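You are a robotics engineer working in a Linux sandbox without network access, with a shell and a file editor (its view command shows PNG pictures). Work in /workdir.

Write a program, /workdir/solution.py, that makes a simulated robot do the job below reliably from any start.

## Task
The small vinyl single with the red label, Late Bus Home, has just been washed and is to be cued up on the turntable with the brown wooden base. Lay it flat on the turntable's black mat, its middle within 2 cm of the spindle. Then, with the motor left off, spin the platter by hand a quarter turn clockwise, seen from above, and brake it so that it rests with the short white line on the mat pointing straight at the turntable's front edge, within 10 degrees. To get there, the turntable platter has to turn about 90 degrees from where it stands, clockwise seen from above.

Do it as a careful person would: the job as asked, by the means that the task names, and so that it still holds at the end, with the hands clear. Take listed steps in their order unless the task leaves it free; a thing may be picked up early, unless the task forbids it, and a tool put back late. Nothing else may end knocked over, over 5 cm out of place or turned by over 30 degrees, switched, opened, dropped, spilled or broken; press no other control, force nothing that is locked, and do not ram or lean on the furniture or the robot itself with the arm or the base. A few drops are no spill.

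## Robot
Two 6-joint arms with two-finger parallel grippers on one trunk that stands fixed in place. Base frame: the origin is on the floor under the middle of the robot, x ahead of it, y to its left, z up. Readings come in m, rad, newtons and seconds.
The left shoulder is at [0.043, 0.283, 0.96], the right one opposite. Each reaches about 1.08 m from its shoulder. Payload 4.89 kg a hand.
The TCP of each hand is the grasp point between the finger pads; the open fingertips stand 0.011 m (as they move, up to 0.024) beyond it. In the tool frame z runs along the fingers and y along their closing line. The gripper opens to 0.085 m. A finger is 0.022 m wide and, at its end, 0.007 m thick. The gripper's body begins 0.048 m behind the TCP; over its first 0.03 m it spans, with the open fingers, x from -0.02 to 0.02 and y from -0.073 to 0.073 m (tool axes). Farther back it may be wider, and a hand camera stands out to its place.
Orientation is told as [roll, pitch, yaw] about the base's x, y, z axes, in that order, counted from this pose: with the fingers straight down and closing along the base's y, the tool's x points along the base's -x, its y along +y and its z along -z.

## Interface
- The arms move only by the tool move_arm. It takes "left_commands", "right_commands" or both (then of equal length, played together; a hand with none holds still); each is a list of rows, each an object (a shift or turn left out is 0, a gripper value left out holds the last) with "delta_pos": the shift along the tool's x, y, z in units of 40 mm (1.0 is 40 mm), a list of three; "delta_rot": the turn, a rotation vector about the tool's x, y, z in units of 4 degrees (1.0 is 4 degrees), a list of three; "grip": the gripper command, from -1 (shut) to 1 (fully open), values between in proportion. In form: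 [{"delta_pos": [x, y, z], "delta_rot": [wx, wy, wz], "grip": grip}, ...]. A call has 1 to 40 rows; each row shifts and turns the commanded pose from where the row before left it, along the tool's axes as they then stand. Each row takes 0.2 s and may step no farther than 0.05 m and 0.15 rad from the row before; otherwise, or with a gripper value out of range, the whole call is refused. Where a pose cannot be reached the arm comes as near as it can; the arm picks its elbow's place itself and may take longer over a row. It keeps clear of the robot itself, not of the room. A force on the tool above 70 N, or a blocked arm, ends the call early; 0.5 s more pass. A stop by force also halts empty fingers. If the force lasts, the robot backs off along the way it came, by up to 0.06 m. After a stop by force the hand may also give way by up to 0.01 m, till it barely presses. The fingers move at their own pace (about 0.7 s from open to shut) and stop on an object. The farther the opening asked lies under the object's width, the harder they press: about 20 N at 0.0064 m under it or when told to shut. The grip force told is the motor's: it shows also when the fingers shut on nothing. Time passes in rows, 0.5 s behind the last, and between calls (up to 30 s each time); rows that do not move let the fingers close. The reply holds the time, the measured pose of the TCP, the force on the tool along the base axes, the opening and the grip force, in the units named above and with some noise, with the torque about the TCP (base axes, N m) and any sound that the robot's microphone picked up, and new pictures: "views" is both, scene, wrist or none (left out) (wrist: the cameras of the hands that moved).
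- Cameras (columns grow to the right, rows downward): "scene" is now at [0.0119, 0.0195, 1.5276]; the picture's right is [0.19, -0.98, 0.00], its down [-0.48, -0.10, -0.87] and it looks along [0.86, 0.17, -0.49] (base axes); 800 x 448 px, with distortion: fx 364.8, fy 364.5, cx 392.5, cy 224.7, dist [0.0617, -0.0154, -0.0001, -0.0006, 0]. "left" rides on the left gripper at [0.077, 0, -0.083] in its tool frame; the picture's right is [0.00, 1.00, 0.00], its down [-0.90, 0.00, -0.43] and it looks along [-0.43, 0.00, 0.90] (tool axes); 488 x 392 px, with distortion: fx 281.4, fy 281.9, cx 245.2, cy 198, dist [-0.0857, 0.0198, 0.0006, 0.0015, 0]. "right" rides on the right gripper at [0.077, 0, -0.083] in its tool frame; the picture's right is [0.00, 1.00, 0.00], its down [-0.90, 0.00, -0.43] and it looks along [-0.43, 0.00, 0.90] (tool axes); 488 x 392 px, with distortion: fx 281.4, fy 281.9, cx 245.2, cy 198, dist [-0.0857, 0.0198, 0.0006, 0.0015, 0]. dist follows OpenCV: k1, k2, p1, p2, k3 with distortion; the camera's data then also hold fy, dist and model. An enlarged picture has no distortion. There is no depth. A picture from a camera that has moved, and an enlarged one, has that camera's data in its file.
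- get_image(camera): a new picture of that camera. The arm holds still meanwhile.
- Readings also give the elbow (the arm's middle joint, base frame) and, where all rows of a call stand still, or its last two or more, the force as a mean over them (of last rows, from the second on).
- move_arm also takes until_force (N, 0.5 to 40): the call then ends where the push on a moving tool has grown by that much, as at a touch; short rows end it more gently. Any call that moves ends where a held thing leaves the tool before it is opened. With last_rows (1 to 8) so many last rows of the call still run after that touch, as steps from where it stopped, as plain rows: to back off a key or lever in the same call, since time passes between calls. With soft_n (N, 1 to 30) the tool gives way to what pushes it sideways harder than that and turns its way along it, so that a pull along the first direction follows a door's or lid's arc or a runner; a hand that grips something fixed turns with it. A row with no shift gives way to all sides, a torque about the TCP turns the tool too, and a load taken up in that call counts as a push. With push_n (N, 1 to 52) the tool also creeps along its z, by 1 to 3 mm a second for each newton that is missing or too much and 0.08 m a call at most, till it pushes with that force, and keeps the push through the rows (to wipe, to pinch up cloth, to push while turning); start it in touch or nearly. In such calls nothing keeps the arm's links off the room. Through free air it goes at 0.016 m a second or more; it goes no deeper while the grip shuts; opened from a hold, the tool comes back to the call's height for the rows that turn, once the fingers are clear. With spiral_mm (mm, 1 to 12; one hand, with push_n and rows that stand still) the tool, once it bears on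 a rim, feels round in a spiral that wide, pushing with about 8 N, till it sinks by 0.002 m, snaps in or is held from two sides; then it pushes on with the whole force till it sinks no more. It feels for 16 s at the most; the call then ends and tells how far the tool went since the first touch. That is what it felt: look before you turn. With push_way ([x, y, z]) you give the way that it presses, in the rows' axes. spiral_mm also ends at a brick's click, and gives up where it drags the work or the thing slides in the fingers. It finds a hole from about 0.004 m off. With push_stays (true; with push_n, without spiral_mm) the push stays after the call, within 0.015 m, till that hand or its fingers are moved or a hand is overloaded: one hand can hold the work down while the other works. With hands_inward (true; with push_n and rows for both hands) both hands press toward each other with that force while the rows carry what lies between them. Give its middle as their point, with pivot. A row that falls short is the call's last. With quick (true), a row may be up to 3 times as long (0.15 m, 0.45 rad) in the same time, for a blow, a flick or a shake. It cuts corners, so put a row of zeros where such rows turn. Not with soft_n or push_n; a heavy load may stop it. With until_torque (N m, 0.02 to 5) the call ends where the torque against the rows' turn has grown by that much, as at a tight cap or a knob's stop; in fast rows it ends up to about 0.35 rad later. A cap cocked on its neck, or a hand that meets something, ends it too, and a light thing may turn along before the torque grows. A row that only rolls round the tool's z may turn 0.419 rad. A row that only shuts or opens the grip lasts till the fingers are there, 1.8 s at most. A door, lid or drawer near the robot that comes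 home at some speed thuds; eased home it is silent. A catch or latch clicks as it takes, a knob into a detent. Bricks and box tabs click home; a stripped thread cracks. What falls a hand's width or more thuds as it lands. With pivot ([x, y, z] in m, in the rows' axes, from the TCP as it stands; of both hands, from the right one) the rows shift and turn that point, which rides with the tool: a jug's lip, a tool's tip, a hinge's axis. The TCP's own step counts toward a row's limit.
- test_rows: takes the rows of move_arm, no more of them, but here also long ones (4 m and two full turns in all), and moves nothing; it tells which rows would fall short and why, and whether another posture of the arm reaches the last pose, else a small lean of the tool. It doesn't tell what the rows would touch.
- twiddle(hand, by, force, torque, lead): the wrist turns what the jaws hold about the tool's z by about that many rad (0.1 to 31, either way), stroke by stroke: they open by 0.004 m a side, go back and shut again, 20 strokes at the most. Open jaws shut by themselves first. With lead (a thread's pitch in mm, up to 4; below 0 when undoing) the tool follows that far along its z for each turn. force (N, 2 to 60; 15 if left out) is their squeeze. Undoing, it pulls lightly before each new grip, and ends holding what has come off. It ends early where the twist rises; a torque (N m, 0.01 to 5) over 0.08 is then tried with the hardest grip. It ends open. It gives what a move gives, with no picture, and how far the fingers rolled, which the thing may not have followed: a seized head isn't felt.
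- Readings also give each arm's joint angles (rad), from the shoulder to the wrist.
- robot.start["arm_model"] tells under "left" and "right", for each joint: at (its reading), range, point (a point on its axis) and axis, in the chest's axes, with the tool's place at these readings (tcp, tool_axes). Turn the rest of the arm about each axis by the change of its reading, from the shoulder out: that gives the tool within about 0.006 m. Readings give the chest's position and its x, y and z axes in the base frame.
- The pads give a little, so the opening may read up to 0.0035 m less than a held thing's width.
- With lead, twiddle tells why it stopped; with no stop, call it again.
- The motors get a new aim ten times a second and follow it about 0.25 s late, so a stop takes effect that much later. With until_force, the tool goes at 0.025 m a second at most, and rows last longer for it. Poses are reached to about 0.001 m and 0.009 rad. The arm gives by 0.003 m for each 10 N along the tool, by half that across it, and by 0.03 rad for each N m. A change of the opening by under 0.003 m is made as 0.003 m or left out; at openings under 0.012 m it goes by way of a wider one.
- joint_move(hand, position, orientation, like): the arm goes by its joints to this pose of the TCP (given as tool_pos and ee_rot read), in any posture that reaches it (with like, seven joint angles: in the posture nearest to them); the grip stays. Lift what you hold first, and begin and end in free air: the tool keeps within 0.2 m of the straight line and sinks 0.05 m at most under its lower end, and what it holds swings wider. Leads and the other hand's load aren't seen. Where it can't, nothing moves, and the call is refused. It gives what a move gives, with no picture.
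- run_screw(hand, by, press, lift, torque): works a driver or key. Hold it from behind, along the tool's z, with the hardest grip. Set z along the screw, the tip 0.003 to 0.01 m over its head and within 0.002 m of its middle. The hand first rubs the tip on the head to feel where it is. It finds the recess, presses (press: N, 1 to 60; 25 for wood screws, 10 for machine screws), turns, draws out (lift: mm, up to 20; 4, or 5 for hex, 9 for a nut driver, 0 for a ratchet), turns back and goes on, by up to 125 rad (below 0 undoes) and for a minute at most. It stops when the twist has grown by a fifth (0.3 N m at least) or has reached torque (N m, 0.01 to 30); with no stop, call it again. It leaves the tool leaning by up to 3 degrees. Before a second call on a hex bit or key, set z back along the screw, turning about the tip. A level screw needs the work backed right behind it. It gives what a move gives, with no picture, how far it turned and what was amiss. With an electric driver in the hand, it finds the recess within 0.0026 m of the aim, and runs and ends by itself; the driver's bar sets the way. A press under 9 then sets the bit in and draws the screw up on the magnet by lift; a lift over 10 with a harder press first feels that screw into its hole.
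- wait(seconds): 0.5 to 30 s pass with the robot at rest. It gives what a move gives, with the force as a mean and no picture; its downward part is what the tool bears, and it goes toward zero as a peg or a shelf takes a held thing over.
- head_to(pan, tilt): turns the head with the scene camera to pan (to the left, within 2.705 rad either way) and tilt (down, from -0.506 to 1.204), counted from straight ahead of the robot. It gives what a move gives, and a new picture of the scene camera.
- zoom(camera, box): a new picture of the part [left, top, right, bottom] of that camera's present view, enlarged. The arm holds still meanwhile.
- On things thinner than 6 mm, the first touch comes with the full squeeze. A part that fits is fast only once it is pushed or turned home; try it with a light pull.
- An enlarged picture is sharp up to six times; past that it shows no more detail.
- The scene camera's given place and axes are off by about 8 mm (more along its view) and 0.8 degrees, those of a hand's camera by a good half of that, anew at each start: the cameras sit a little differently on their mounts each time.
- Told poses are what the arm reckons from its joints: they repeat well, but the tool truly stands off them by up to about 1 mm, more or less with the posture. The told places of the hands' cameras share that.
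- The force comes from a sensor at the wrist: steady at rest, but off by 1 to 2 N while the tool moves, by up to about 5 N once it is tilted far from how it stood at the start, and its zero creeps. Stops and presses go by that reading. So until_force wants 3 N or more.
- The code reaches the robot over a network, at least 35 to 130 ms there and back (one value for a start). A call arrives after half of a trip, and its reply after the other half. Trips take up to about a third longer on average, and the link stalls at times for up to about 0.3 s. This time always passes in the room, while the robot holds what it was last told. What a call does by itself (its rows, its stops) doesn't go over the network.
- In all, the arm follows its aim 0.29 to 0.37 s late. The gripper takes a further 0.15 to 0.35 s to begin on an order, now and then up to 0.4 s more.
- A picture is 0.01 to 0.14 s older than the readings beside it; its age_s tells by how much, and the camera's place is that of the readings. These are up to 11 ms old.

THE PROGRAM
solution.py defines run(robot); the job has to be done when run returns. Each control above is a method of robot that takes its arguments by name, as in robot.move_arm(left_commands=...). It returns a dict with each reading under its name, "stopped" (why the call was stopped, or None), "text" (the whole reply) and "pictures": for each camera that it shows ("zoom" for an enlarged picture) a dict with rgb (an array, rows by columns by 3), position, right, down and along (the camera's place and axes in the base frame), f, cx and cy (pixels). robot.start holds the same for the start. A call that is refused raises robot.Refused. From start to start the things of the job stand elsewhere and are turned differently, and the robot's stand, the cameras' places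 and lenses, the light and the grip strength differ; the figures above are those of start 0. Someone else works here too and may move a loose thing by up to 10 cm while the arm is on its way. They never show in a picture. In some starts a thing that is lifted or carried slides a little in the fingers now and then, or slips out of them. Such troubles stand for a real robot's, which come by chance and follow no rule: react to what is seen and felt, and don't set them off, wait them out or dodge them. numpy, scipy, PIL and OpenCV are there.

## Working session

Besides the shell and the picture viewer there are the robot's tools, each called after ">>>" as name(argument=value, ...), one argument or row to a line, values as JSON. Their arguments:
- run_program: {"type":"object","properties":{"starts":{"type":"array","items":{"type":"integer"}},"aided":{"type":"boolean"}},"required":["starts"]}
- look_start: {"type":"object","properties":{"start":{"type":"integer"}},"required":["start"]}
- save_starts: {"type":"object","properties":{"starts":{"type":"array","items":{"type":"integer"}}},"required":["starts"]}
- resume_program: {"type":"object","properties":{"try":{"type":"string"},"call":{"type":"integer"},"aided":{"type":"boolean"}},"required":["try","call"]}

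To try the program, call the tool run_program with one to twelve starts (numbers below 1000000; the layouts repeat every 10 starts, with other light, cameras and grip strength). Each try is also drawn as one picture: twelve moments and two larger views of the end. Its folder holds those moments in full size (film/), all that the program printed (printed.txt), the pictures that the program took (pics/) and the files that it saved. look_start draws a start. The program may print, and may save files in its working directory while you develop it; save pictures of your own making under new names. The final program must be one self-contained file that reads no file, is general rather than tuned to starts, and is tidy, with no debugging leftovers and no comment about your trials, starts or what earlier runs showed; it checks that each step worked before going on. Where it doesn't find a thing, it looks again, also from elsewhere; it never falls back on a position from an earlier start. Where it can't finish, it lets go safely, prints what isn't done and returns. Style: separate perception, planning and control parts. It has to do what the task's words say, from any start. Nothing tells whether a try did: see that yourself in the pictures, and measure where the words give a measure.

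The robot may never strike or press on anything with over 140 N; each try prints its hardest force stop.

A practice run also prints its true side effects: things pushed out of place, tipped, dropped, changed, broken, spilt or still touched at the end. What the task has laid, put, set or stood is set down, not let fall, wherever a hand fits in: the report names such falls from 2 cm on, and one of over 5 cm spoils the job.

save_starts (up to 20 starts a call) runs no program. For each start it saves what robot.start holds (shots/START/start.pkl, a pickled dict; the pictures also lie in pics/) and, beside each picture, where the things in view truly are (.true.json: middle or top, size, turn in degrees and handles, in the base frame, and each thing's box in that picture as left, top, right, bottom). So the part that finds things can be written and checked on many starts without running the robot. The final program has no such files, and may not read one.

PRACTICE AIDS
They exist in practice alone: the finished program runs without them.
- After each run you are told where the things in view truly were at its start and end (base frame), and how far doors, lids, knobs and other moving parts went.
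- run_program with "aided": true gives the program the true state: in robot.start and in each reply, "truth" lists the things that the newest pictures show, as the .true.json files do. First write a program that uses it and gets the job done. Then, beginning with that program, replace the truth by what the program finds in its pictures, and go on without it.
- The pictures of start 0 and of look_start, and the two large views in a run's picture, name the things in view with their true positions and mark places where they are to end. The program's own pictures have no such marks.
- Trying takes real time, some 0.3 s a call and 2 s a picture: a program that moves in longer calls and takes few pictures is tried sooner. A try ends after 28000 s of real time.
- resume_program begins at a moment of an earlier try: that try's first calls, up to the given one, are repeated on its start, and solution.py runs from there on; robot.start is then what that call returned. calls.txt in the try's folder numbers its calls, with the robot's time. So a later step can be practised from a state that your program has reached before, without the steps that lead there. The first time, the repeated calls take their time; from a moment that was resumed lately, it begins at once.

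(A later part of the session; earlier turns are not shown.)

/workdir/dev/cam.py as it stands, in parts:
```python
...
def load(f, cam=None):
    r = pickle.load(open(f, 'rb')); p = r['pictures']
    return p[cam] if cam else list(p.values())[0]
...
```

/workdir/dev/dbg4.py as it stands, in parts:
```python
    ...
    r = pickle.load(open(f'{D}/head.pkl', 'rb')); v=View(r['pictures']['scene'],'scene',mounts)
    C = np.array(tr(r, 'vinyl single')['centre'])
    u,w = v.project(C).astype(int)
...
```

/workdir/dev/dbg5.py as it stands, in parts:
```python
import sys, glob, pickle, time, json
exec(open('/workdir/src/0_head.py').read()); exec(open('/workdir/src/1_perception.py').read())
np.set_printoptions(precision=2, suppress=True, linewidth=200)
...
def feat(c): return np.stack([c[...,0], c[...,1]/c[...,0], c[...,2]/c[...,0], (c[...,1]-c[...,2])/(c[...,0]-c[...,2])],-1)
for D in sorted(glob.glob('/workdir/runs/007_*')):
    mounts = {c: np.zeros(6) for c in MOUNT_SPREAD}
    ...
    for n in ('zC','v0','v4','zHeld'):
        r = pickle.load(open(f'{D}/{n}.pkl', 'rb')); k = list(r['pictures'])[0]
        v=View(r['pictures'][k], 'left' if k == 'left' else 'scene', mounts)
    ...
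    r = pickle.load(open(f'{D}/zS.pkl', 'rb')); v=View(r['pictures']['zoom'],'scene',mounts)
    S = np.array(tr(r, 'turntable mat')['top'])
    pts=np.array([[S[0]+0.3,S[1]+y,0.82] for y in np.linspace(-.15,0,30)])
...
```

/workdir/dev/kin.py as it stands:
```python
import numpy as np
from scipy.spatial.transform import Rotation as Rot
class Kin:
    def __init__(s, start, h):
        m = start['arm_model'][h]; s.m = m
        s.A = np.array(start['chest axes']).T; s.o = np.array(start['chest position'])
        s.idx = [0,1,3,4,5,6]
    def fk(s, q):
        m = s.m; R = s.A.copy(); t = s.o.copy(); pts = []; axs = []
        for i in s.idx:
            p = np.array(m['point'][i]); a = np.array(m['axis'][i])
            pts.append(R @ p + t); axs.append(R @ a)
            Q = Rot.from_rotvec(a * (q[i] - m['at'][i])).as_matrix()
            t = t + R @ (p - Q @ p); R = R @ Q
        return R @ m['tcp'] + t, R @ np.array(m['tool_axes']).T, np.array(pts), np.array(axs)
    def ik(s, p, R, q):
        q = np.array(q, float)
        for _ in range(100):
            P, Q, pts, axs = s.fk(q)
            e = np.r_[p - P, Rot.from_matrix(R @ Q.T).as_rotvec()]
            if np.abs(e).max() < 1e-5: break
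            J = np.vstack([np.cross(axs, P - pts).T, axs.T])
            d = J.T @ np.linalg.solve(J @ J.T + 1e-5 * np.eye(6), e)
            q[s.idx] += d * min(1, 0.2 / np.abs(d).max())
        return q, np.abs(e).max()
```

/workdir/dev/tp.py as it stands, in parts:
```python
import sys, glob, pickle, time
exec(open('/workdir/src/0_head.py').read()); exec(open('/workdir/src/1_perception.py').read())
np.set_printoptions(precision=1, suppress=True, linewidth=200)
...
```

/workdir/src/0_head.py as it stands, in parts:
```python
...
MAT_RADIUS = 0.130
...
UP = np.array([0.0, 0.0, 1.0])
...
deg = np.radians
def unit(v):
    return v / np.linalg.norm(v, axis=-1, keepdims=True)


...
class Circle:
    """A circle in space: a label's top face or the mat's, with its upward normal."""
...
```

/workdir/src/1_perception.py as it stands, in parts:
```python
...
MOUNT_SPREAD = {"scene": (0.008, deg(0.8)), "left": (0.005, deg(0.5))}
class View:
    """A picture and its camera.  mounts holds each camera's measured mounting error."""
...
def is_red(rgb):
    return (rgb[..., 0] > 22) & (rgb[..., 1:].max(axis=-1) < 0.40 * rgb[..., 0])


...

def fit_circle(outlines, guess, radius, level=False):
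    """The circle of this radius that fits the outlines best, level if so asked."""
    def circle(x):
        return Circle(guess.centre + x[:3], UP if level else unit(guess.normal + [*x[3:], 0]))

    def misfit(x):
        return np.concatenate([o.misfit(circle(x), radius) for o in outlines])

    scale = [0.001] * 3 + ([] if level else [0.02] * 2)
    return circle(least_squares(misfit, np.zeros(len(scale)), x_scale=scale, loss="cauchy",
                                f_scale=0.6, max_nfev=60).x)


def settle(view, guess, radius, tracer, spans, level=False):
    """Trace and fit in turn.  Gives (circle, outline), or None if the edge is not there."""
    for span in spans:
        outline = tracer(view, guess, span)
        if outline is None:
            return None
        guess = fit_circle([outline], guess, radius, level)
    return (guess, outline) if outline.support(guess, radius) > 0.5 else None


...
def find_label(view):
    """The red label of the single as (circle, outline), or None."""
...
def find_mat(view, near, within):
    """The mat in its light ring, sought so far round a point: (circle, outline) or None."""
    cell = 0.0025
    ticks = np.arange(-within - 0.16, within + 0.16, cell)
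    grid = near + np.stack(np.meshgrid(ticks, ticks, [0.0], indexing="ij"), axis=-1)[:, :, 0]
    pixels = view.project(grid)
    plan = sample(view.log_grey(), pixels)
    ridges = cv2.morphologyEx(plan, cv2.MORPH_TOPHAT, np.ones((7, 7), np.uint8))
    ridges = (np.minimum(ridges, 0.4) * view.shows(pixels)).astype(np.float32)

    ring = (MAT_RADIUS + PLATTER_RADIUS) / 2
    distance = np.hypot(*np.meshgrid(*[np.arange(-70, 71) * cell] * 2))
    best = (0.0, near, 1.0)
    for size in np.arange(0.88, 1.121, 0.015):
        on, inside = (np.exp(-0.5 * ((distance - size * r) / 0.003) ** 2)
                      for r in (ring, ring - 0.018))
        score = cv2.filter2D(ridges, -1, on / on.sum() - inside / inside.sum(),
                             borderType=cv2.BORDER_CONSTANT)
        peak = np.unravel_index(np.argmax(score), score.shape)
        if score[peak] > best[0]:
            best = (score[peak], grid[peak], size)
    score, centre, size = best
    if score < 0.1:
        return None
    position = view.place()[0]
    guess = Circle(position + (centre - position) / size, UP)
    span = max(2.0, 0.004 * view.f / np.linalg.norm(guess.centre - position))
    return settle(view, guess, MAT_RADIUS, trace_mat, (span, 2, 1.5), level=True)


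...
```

```bash
cd /workdir && python3 - <<'EOF'
p='src/1_perception.py'; s=open(p).read()
s=s.replace('''    return (rgb[..., 0] > 22) & (rgb[..., 1:].max(axis=-1) < 0.40 * rgb[..., 0])
''','''    red, green, blue = np.moveaxis(rgb, -1, 0)
    strong = (red > 22) & (np.maximum(green, blue) < 0.56 * red)
    return strong & (green - blue < 0.24 * (red - blue))
''')
s=s.replace('''def fit_circle(outlines, guess, radius, level=False):
    """The circle of this radius that fits the outlines best, level if so asked."""
    def circle(x):
        return Circle(guess.centre + x[:3], UP if level else unit(guess.normal + [*x[3:], 0]))

    def misfit(x):
        return np.concatenate([o.misfit(circle(x), radius) for o in outlines])

    scale = [0.001] * 3 + ([] if level else [0.02] * 2)
    return circle(least_squares(misfit, np.zeros(len(scale)), x_scale=scale, loss="cauchy",
                                f_scale=0.6, max_nfev=60).x)
''','''def fit_circle(outlines, guess, radius):
    """The circle of this radius that fits the outlines best."""
    def circle(x):
        return Circle(guess.centre + x[:3], unit(guess.normal + [*x[3:], 0]))

    def misfit(x):
        return np.concatenate([o.misfit(circle(x), radius) for o in outlines])

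    return circle(least_squares(misfit, np.zeros(5), x_scale=[0.001] * 3 + [0.02] * 2,
                                loss="cauchy", f_scale=0.6, max_nfev=60).x)
''')
s=s.replace("def settle(view, guess, radius, tracer, spans, level=False):","def settle(view, guess, radius, tracer, spans):")
s=s.replace("guess = fit_circle([outline], guess, radius, level)","guess = fit_circle([outline], guess, radius)")
s=s.replace('''    return settle(view, guess, MAT_RADIUS, trace_mat, (span, 2, 1.5), level=True)
''','''    found = settle(view, guess, MAT_RADIUS, trace_mat, (span, 2, 1.5))
    return found if found and found[0].tilt < deg(6) else None
''')
open(p,'w').write(s)
EOF
python3 dev/tp.py
```

```text
start10 lab [-1.2  0.4  0.1] 0.1 mat [-1.6  1.4 -0.9] w0.25 minsup 0.99 mean [-1.5  1.3  0.1  0.9  1.9 -0.5 -1.1] zLift [ 2.6  1.4 -2.5] 0.1 zHeld [ 2.4  0.7 -2.9] 0.2 zEnd [ 0.8  1.3 -2.3] 0.1 front 180.0 line 270.2 0.1 1s
start11 lab [ 1.3 -0.4  0.2] 0.1 mat [-0.1  0.5  1.3] w0.19 minsup 0.98 mean [-0.6  0.   0.4  0.2  0.9 -0.2 -0.4] zLift [ 2.4  0.1 -0.5] 0.2 zHeld [ 2.7  0.2 -0.1] 0.3 zEnd [0.9 0.  0.8] 0.2 front 180.2 line 270.5 0.1 1s
start17 lab [-0.9  0.4 -0.5] 0.1 mat [-0.5  0.9 -1.7] w0.23 minsup 0.98 mean [-1.3  2.1  0.7  1.3  2.7 -0.9 -1.8] zLift [ 1.5  1.1 -1.9] 0.4 zHeld [ 2.5  0.9 -3.3] 0.3 zEnd [ 1.1  0.6 -2.6] 0.1 front 180.2 line 270.4 0.2 1s
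start18 lab [0.9 1.1 0.3] 0.2 mat [0.7 2.  0.1] w0.24 minsup 0.99 mean [-1.4  1.5  0.1  0.2  1.5 -0.5 -0.9] zLift [ 4.1  1.7 -2.1] 0.2 zHeld [ 5.2  0.6 -2.3] 0.2 zEnd [ 4.9  1.  -2. ] 0.1 front 180.2 line 270.5 0.2 1s
start19 lab [-0.7 -1.6  0.7] 0.1 mat [-0.5 -0.9 -0.4] w0.22 minsup 0.98 mean [-0.9  1.1  0.4  1.7  2.3 -0.5 -1.8] zLift [ 1.5 -0.8 -0.5] 0.1 zHeld [ 0.7 -0.9 -0.6] 0.1 zEnd [-0.8 -0.1  0.5] 0.1 front 180.0 line 270.4 0.2 1s
start20 lab [0.1 0.1 0.7] 0.1 mat [0.1 1.3 0.2] w0.26 minsup 0.99 mean [-1.1  1.  -0.3  0.5  1.1  0.4 -1.4] zLift [ 3.1  0.6 -1.6] 0.2 zHeld [ 3.2 -0.  -1.8] 0.4 zEnd [ 1.9  1.3 -0.6] 0.2 front 180.1 line 270.4 0.2 1s
_start3 lab [ 0.  -1.5 -0.8] 0.2 mat [-0.4 -1.  -1.5] w0.25 minsup 0.99 mean [-1.4  1.2  0.5  1.9  2.4 -1.2 -1.3] zLift [ 3.2 -0.4 -2.6] 0.2 zHeld [ 3.4 -1.4 -3.8] 0.1 zEnd [ 3.1 -1.3 -3.2] 0.1 front 179.9 line 270.3 0.1 1s
_start4 lab [0.3 0.2 0.3] 0.0 mat [-0.   1.  -0.2] w0.20 minsup 0.98 mean [-1.   0.7  0.3  0.8  1.5 -0.  -1.2] zLift [ 3.4  1.3 -1.4] 0.2 zHeld [ 2.8  0.9 -1.4] 0.3 zEnd [ 0.4  1.3 -0.2] 0.1 front 180.0 line 270.3 0.0 1s
_start5 lab [-0.3  0.1 -0.3] 0.1 mat [-1.   1.2 -1. ] w0.21 minsup 0.99 mean [-1.6  0.4  0.8  1.   1.6 -0.7 -1. ] zLift [ 2.7  0.6 -2.9] -0.2 zHeld [ 3.8  0.5 -4.1] -0.1 zEnd [ 3.   0.6 -3.2] 0.1 front 180.0 line 270.3 0.1 1s
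_start6 lab [-1.4 -0.1  0.2] 0.0 mat [-1.6  1.  -0.8] w0.21 minsup 0.99 mean [-1.4  1.2  0.2  0.9  1.6 -0.1 -1.6] zLift [ 1.2  1.1 -1.7] 0.3 zHeld [ 2.   0.  -2.6] 0.1 zEnd [ 0.3  1.1 -1.5] 0.1 front 180.0 line 270.3 0.2 1s
```

```bash
cd /workdir && cat > dev/gf.py <<'EOF'
import sys, glob, pickle, time
exec(open('/workdir/src/0_head.py').read()); exec(open('/workdir/src/1_perception.py').read())
np.set_printoptions(precision=2, suppress=True, linewidth=200)
def tr(r, n):
    for t in r['truth']:
        if t['name'] == n: return t
data=[]
for D in sorted(glob.glob('/workdir/runs/007_*')):
    mounts = {c: np.zeros(6) for c in MOUNT_SPREAD}
    def V(n):
        r = pickle.load(open(f'{D}/{n}.pkl', 'rb')); k = list(r['pictures'])[0]
        return View(r['pictures'][k], 'left' if k == 'left' else 'scene', mounts), r
    v, r = V('head'); C = np.array(tr(r, 'vinyl single')['centre']) + [0, 0, .001]; S = np.array(tr(r, 'turntable mat')['top'])
    ls = [(find_label(V(n)[0])[1], C) for n in ('zC','v0', 'v3', 'v4')]
    v,r=V('zEnd'); ls.append((find_label(v)[1], np.array(tr(r,'vinyl single')['centre'])+[0,0,.001]))
    ms = [(find_mat(V(n)[0], S, 0.06)[1], S) for n in ('zS','v1', 'v2','zEnd')]
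    data.append((ls,ms))
spread = np.concatenate([np.repeat(MOUNT_SPREAD[c], 3) for c in MOUNT_SPREAD])
def cost(x, show=False):
    rl, rm, th, bl, bm, zl, zm = x[:7]; out=[]
    for (ls,ms),m in zip(data,x[7:].reshape(-1,12)):
        mo={'scene':m[:6],'left':m[6:]}; rep=[]
        for o,c in ls:
            e=o.misfit(Circle(c+zl*UP,UP),rl,mo[o.view.camera])-bl; out.append(np.arcsinh(e)*.7); rep.append(np.median(np.abs(e)))
        for o,c in ms:
            o.sunk=np.where(o.sunk!=0,th if th else 1e-9,0)
            e=o.misfit(Circle(c+zm*UP,UP),rm,mo[o.view.camera])-bm; out.append(np.arcsinh(e)*.7); rep.append(np.median(np.abs(e)))
        out.append(m/spread)
        if show: print(np.array(rep), m[:3]*1000, np.degrees(m[3:6]), m[6:9]*1000, np.degrees(m[9:]))
    return np.concatenate(out)
x0=np.r_[.046,.13,.002,0,0,0,0,np.zeros(12*len(data))]
r=least_squares(cost,x0,x_scale=np.r_[.001,.001,.001,.3,.3,.001,.001,np.tile(spread,len(data))],max_nfev=30)
print(r.x[:3]*1000,r.x[3:5],r.x[5:7]*1000); cost(r.x,True)
EOF
python3 dev/gf.py
```

```text
[ 45.86 131.54   1.76] [ 0.16 -1.15] [ 0.03 -0.51]
[0.11 0.1  0.2  0.23 0.3  0.13 0.37 0.33 0.19] [ 1.33 -4.53  3.13] [0.32 0.76 0.34] [-3.4   2.69 12.18] [0.21 0.32 0.21]
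[0.09 0.29 0.36 0.27 0.27 0.18 0.35 0.39 0.16] [  5.84  -0.27 -12.73] [-0.33  0.71 -0.6 ] [-5.93  5.75 -0.64] [-0.09 -0.3  -0.02]
[0.08 0.31 0.19 0.17 0.22 0.15 0.3  0.38 0.15] [  2.15  -9.2  -15.49] [ 0.84 -0.33 -0.19] [-1.2   1.29 -0.37] [ 0.27 -0.07 -0.24]
[0.13 0.44 0.47 0.2  0.14 0.12 0.5  0.47 0.12] [10.71  2.11  4.06] [-0.93 -0.61  0.17] [-1.46 -1.08  6.09] [ 0.38 -0.07 -0.26]
[0.15 0.29 0.3  0.15 0.24 0.11 0.32 0.32 0.12] [-6.48 -8.79 17.68] [0.56 0.38 0.11] [ 6.11 -1.5  -5.93] [-0.27  0.11 -0.38]
[0.1  0.2  0.21 0.33 0.21 0.13 0.37 0.33 0.12] [ 0.37 -1.49 -9.17] [ 0.89  0.1  -0.67] [ 5.64 -2.65 -3.02] [0.2  0.04 0.21]
[0.14 0.52 0.24 0.54 0.25 0.13 0.26 0.32 0.15] [ -0.02   5.18 -15.47] [-0.24  0.4   0.81] [-0.16  1.37 -4.37] [ 0.03 -0.18  0.2 ]
[0.1  0.21 0.13 0.07 0.19 0.18 0.23 0.19 0.12] [ 1.7   2.05 -2.8 ] [0.55 0.42 0.13] [-2.89  2.94  4.96] [0.15 0.16 0.56]
[0.11 0.18 0.1  0.19 0.13 0.12 0.26 0.2  0.12] [  2.2   -4.52 -13.32] [ 0.37 -0.3   0.13] [-0.74 -3.95 -0.81] [ 0.23 -0.28  0.53]
[0.07 0.12 0.33 0.24 0.29 0.15 0.18 0.19 0.2 ] [-5.23 -2.   -4.7 ] [0.24 0.23 0.24] [ 1.02 -4.66  0.47] [0.16 0.4  0.1 ]
```

```bash
cd /workdir && cat > dev/k2.py <<'EOF'
import pickle, numpy as np
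exec(open('dev/kin.py').read())
np.set_printoptions(precision=3, suppress=True, linewidth=200)
st=pickle.load(open('shots/0/start.pkl','rb'))
for k,v in st['arm_model']['left'].items(): print(k,v)
print([k for k in st])
K=Kin(st,'left')
r=pickle.load(open('runs/007_start10/heldpose.pkl','rb'))
for q in (st['left_joint angles'], r['left_joint angles']):
    P,R,pts,axs=K.fk(q); print(q,P); print(np.c_[pts,axs])
print(r['text'][:1500])
EOF
python3 dev/k2.py; cat runs/007_start10/log.txt | cut -c1-200
```

```text
at [0.12339, -0.03403, 0.0, 1.43169, 1.39801, 1.57097, 0.12305]
range [[-2.96706, 2.96706], [-1.65806, 1.95477], [0.0, 0.0], [0.03491, 2.86234], [-1.15192, 4.76475], [-2.96706, 2.96706], [-3.05433, 3.05433]]
point [[0.06, 0.42, 0.0], [0.043, 0.283, 0.0], [0.043, 0.283, 0.0], [0.0448, 0.4148, 0.4248], [0.428, 0.3673, 0.4922], [0.4124, 0.2413, 0.4922], [0.5117, 0.229, 0.3923]]
axis [[0.0, 0.0, -1.0], [0.1231, 0.9924, 0.0], [0.0, 0.0, 0.0], [0.1231, 0.9924, 0.0], [-0.1231, -0.9924, 0.0], [0.9924, -0.1231, 0.0003], [-0.0003, -0.0002, 1.0]]
slides [False, False, False, False, False, False, False]
tcp [0.5117, 0.229, 0.2502]
tool_axes [[-1.0, 0.0004, -0.0003], [0.0004, 1.0, 0.0002], [0.0003, 0.0002, -1.0]]
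['stopped', 'text', 'time_s', 'left_tool_pos', 'left_ee_rot', 'left_ft_force', 'left_ft_torque', 'left_width', 'left_finger_force', 'left_joint angles', 'left_elbow', 'right_tool_pos', 'right_ee_rot', 'right_ft_force', 'right_ft_torque', 'right_width', 'right_finger_force', 'right_joint angles', 'right_elbow', 'chest position', 'chest axes', 'head pan, tilt', 'pictures', 'arm_model']
[0.124, -0.033, 0.0, 1.431, 1.398, 1.571, 0.122] [0.512 0.228 1.21 ]
[[ 0.06   0.42   0.96   0.     0.    -1.   ]
 [ 0.043  0.283  0.96   0.124  0.992  0.   ]
 [ 0.045  0.415  1.385  0.124  0.992  0.   ]
 [ 0.429  0.367  1.452 -0.124 -0.992 -0.   ]
 [ 0.413  0.241  1.452  0.992 -0.124 -0.   ]
 [ 0.512  0.228  1.352  0.    -0.     1.   ]]
[0.232, 0.962, 0.0, 0.99, 2.412, 0.49, 0.517] [ 0.81  -0.115  0.999]
[[ 0.06   0.42   0.96   0.     0.    -1.   ]
 [ 0.028  0.286  0.96   0.23   0.973  0.   ]
 [ 0.398  0.333  1.203  0.23   0.973  0.   ]
 [ 0.752  0.249  1.057 -0.23  -0.973  0.   ]
 [ 0.723  0.126  1.057  0.872 -0.206  0.444]
 [ 0.81   0.014  1.059 -0.     0.907  0.422]]
time_s: 42.0
left_tool_pos: [0.8104, -0.1142, 1.0007]
left_ee_rot: [-1.136, 0.002, 0.003]
left_ft_force: [4.1, 0.5, -5.0]
left_ft_torque: [-0.73, 0.28, -0.48]
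left_width: 0.0023
left_finger_force: 29.6
left_joint angles: [0.232, 0.962, 0.0, 0.99, 2.412, 0.49, 0.517]
left_elbow: [0.3979, 0.333, 1.2028]
right_tool_pos: [0.45, -0.4803, 1.1994]
right_ee_rot: [0.0, -0.002, 0.0]
right_ft_force: [0.3, -0.2, 0.2]
right_ft_torque: [0.01, 0.05, 0.01]
right_width: 0.0853
right_finger_force: 0.1
right_joint angles: [-0.501, -0.272, 0.0, 1.658, 1.386, 1.569, -0.501]
right_elbow: [-0.0371, -0.3589, 1.3688]
left joints allow a turn about the tool's z of: [3.491, -2.443]
chest position: [-0.0, 0.0001, 0.96]
chest axes: [[1.0, 0.0, 0.0], [0.0, 1.0, 0.0], [0.0, 0.0, 1.0]]
head pan, tilt: [0.0, 0.599]
r 2.4 err [ 0.2 -0.6 -0.7] F [0.2, -0.5, -0.8] w 0.0853 0.0 ([0.8, 0.22, 0.933], 0) [-349.0, 700.0, 270.0] 0.0  
l 4.3 err [-0.6  0.3 -0.3] F [0.5, 0.0, -0.5] w 0.0853 0.0 ([0.8, 0.22, 0.933], 0) [-350.0, -259.0, 268.0] 0.0  
l 9.0 err [-0.2  0.3 -0.7] F [-0.1, -0.1, -0.8] w 0.0853 0.1 ([0.8, 0.22, 0.933], 0) [2.0, -0.0, 175.0] 0.0  
l 11.8 err [ 0.   0.4 -0.1] F [0.0, -0.6, -1.2] w 0.0853 0.0 ([0.8, 0.22, 0.933], 0) [138.0, 341.0, 129.0] 0.0  
l 14.7 err [0.2 1.2 0.2] F [1.9, -0.8, -1.6] w 0.0853 0.1 ([0.8, 0.22, 0.933], 0) [-149.0, 277.0, 5.0] 0.0  
l 17.5 err [0.3 1.4 0.4] F [1.7, -0.9, -1.3] w 0.0853 0.1 ([0.8, 0.22, 0.933], 0) [4.0, -1.0, 177.0] 0.0  
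l 19.7 err [-0.2  1.2  0.3] F [3.7, 0.4, -3.2] w 0.0853 0.0 ([0.8, 0.22, 0.933], 0) [3.0, -1.0, 177.0] 0.0  
l 21.5 err [0.6 0.5 0.4] F [3.1, 0.1, -3.1] w 0.0224 0.1 ([0.8, 0.22, 0.933], 0) [0.0, -5.0, 127.0] 0.0  
l 23.7 err [0.5 0.6 0.2] F [3.7, 0.2, -3.9] w 0.0224 0.2 ([0.8, 0.22, 0.933], 0) [0.0, -36.0, 113.0] 0.0  
l 26.6 err [ 0.5  0.7 -0. ] F [3.2, 0.2, -4.4] w 0.0224 0.1 ([0.8, 0.217, 0.936], 4) [0.0, -21.0, 71.0] 0.0  
l 28.2 err [0.4 1.5 0.1] F [4.4, 0.0, -5.5] w 0.0224 0.0 ([0.8, 0.216, 0.939], 9) [1.0, 3.0, 78.0] 0.0  
l 29.8 err [0.2 0.5 0.1] F [4.8, -0.4, -5.3] w 0.0023 29.6 ([0.8, 0.214, 0.942], 14) [1.0, 0.0, 79.0] 0.0  
l 31.1 err [ 0.5  0.6 -0.6] F [3.3, 0.0, -6.2] w 0.0023 29.5 ([0.799, 0.214, 0.971], 14) [1.0, 0.0, 79.0] 0.0  
l 32.7 err [ 0.4  0.8 -0.1] F [4.4, -0.3, -5.6] w 0.0023 30.2 ([0.799, 0.215, 1.022], 18) [1.0, -0.0, 79.0] 0.0  
l 34.5 err [ 0.1  1.2 -0.2] F [4.0, 0.0, -5.7] w 0.0023 29.3 ([0.801, 0.115, 1.024], 20) [2.0, 0.0, 80.0] 0.0  
l 36.3 err [ 0.2  0.8 -0.5] F [3.7, 0.4, -5.4] w 0.0023 29.7 ([0.804, 0.015, 1.027], 22) [1.0, -0.0, 79.0] 0.0  
l 38.1 err [-0.2  0.9  0. ] F [3.9, 0.3, -4.5] w 0.0023 30.1 ([0.806, -0.086, 1.03], 23) [1.0, -0.0, 80.0] 0.0  
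l 39.8 err [ 0.2  0.5 -0.7] F [3.5, 0.8, -4.8] w 0.0023 29.5 ([0.809, -0.186, 1.032], 25) [1.0, 0.0, 79.0] 0.0  
l 42.0 err [ 0.4  0.6 -0.6] F [4.1, 0.5, -5.0] w 0.0023 29.6 ([0.809, -0.186, 0.967], 25) [2.0, 0.0, 79.0] 0.0  
l 43.7 err [ 0.8  1.4 -0.8] F [2.6, 0.2, -4.3] w 0.0023 29.6 ([0.811, -0.187, 0.952], 25) [1.0, 0.0, 79.0] 0.0  
l 45.0 err [ 0.7  1.3 -0.8] F [2.8, 0.1, -4.4] w 0.0161 0.1 ([0.811, -0.186, 0.949], 23) [1.0, 3.0, 79.0] -0.0  
l 46.2 err [ 0.7  1.6 -1. ] F [4.0, 0.4, -3.3] w 0.0161 0.3 ([0.811, -0.185, 0.944], 20) [1.0, -6.0, 79.0] 0.0  
l 48.1 err [ 0.6  1.1 -0.9] F [3.7, -0.2, -3.4] w 0.0161 0.2 ([0.811, -0.18, 0.933], 12) [1.0, -26.0, 88.0] -0.0  
l 49.7 err [ 0.5  0.9 -0.1] F [2.7, -0.3, -2.4] w 0.0161 0.5 ([0.811, -0.179, 0.925], 7) [1.0, -41.0, 86.0] -0.0  
l 50.9 err [ 0.3  1.3 -0.8] F [2.5, 0.0, -2.5] w 0.0161 0.1 ([0.811, -0.178, 0.921], 4) [1.0, -45.0, 87.0] -0.0  
l 52.7 err [ 0.5  1.1 -0.1] F [3.2, -0.1, -2.9] w 0.0161 0.0 ([0.81, -0.178, 0.915], 0) [2.0, -51.0, 105.0] -0.0  
l 57.4 err [-1.5  1.4 -1.2] F [0.5, 0.7, -0.5] w 0.0161 0.0 ([0.81, -0.178, 0.915], 0) [-359.0, -659.0, 287.0] -0.0  
r 60.9 err [-0.3 -0.   0.2] F [0.6, -0.2, -0.8] w 0.0 25.2 ([0.81, -0.178, 0.915], 0) [-114.0, 1.0, 33.0] -0.0  
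r 63.2 err [-0.2 -0.4  8.3] F [0.3, -0.6, 0.7] w 0.0 25.9 ([0.81, -0.178, 0.915], 0) [-114.0, 2.0, 22.0] -0.0 stopped in row 8 (right hand): the force on the tool changed by as much as was asked; the 
r 64.7 err [0.1 0.  0. ] F [-1.6, -2.8, 6.3] w 0.0 26.1 ([0.81, -0.178, 0.915], 0) [-114.0, 2.0, 22.0] -0.1  
r 72.1 err [1.6 1.3 0.2] F [0.5, -1.1, 4.9] w 0.0 25.9 ([0.812, -0.181, 0.915], 0) [-114.0, -2.0, 22.0] 91.1  
r 73.7 err [ 0.9  1.2 -2.8] F [0.0, -0.1, -0.9] w 0.0 25.6 ([0.812, -0.181, 0.915], 0) [-114.0, -1.0, 29.0] 90.8  
r 77.6 err [ 2.3  0.6 -4. ] F [0.2, 0.2, -0.5] w 0.0 25.9 ([0.812, -0.181, 0.915], 0) [-360.0, 297.0, 282.0] 90.8  
```

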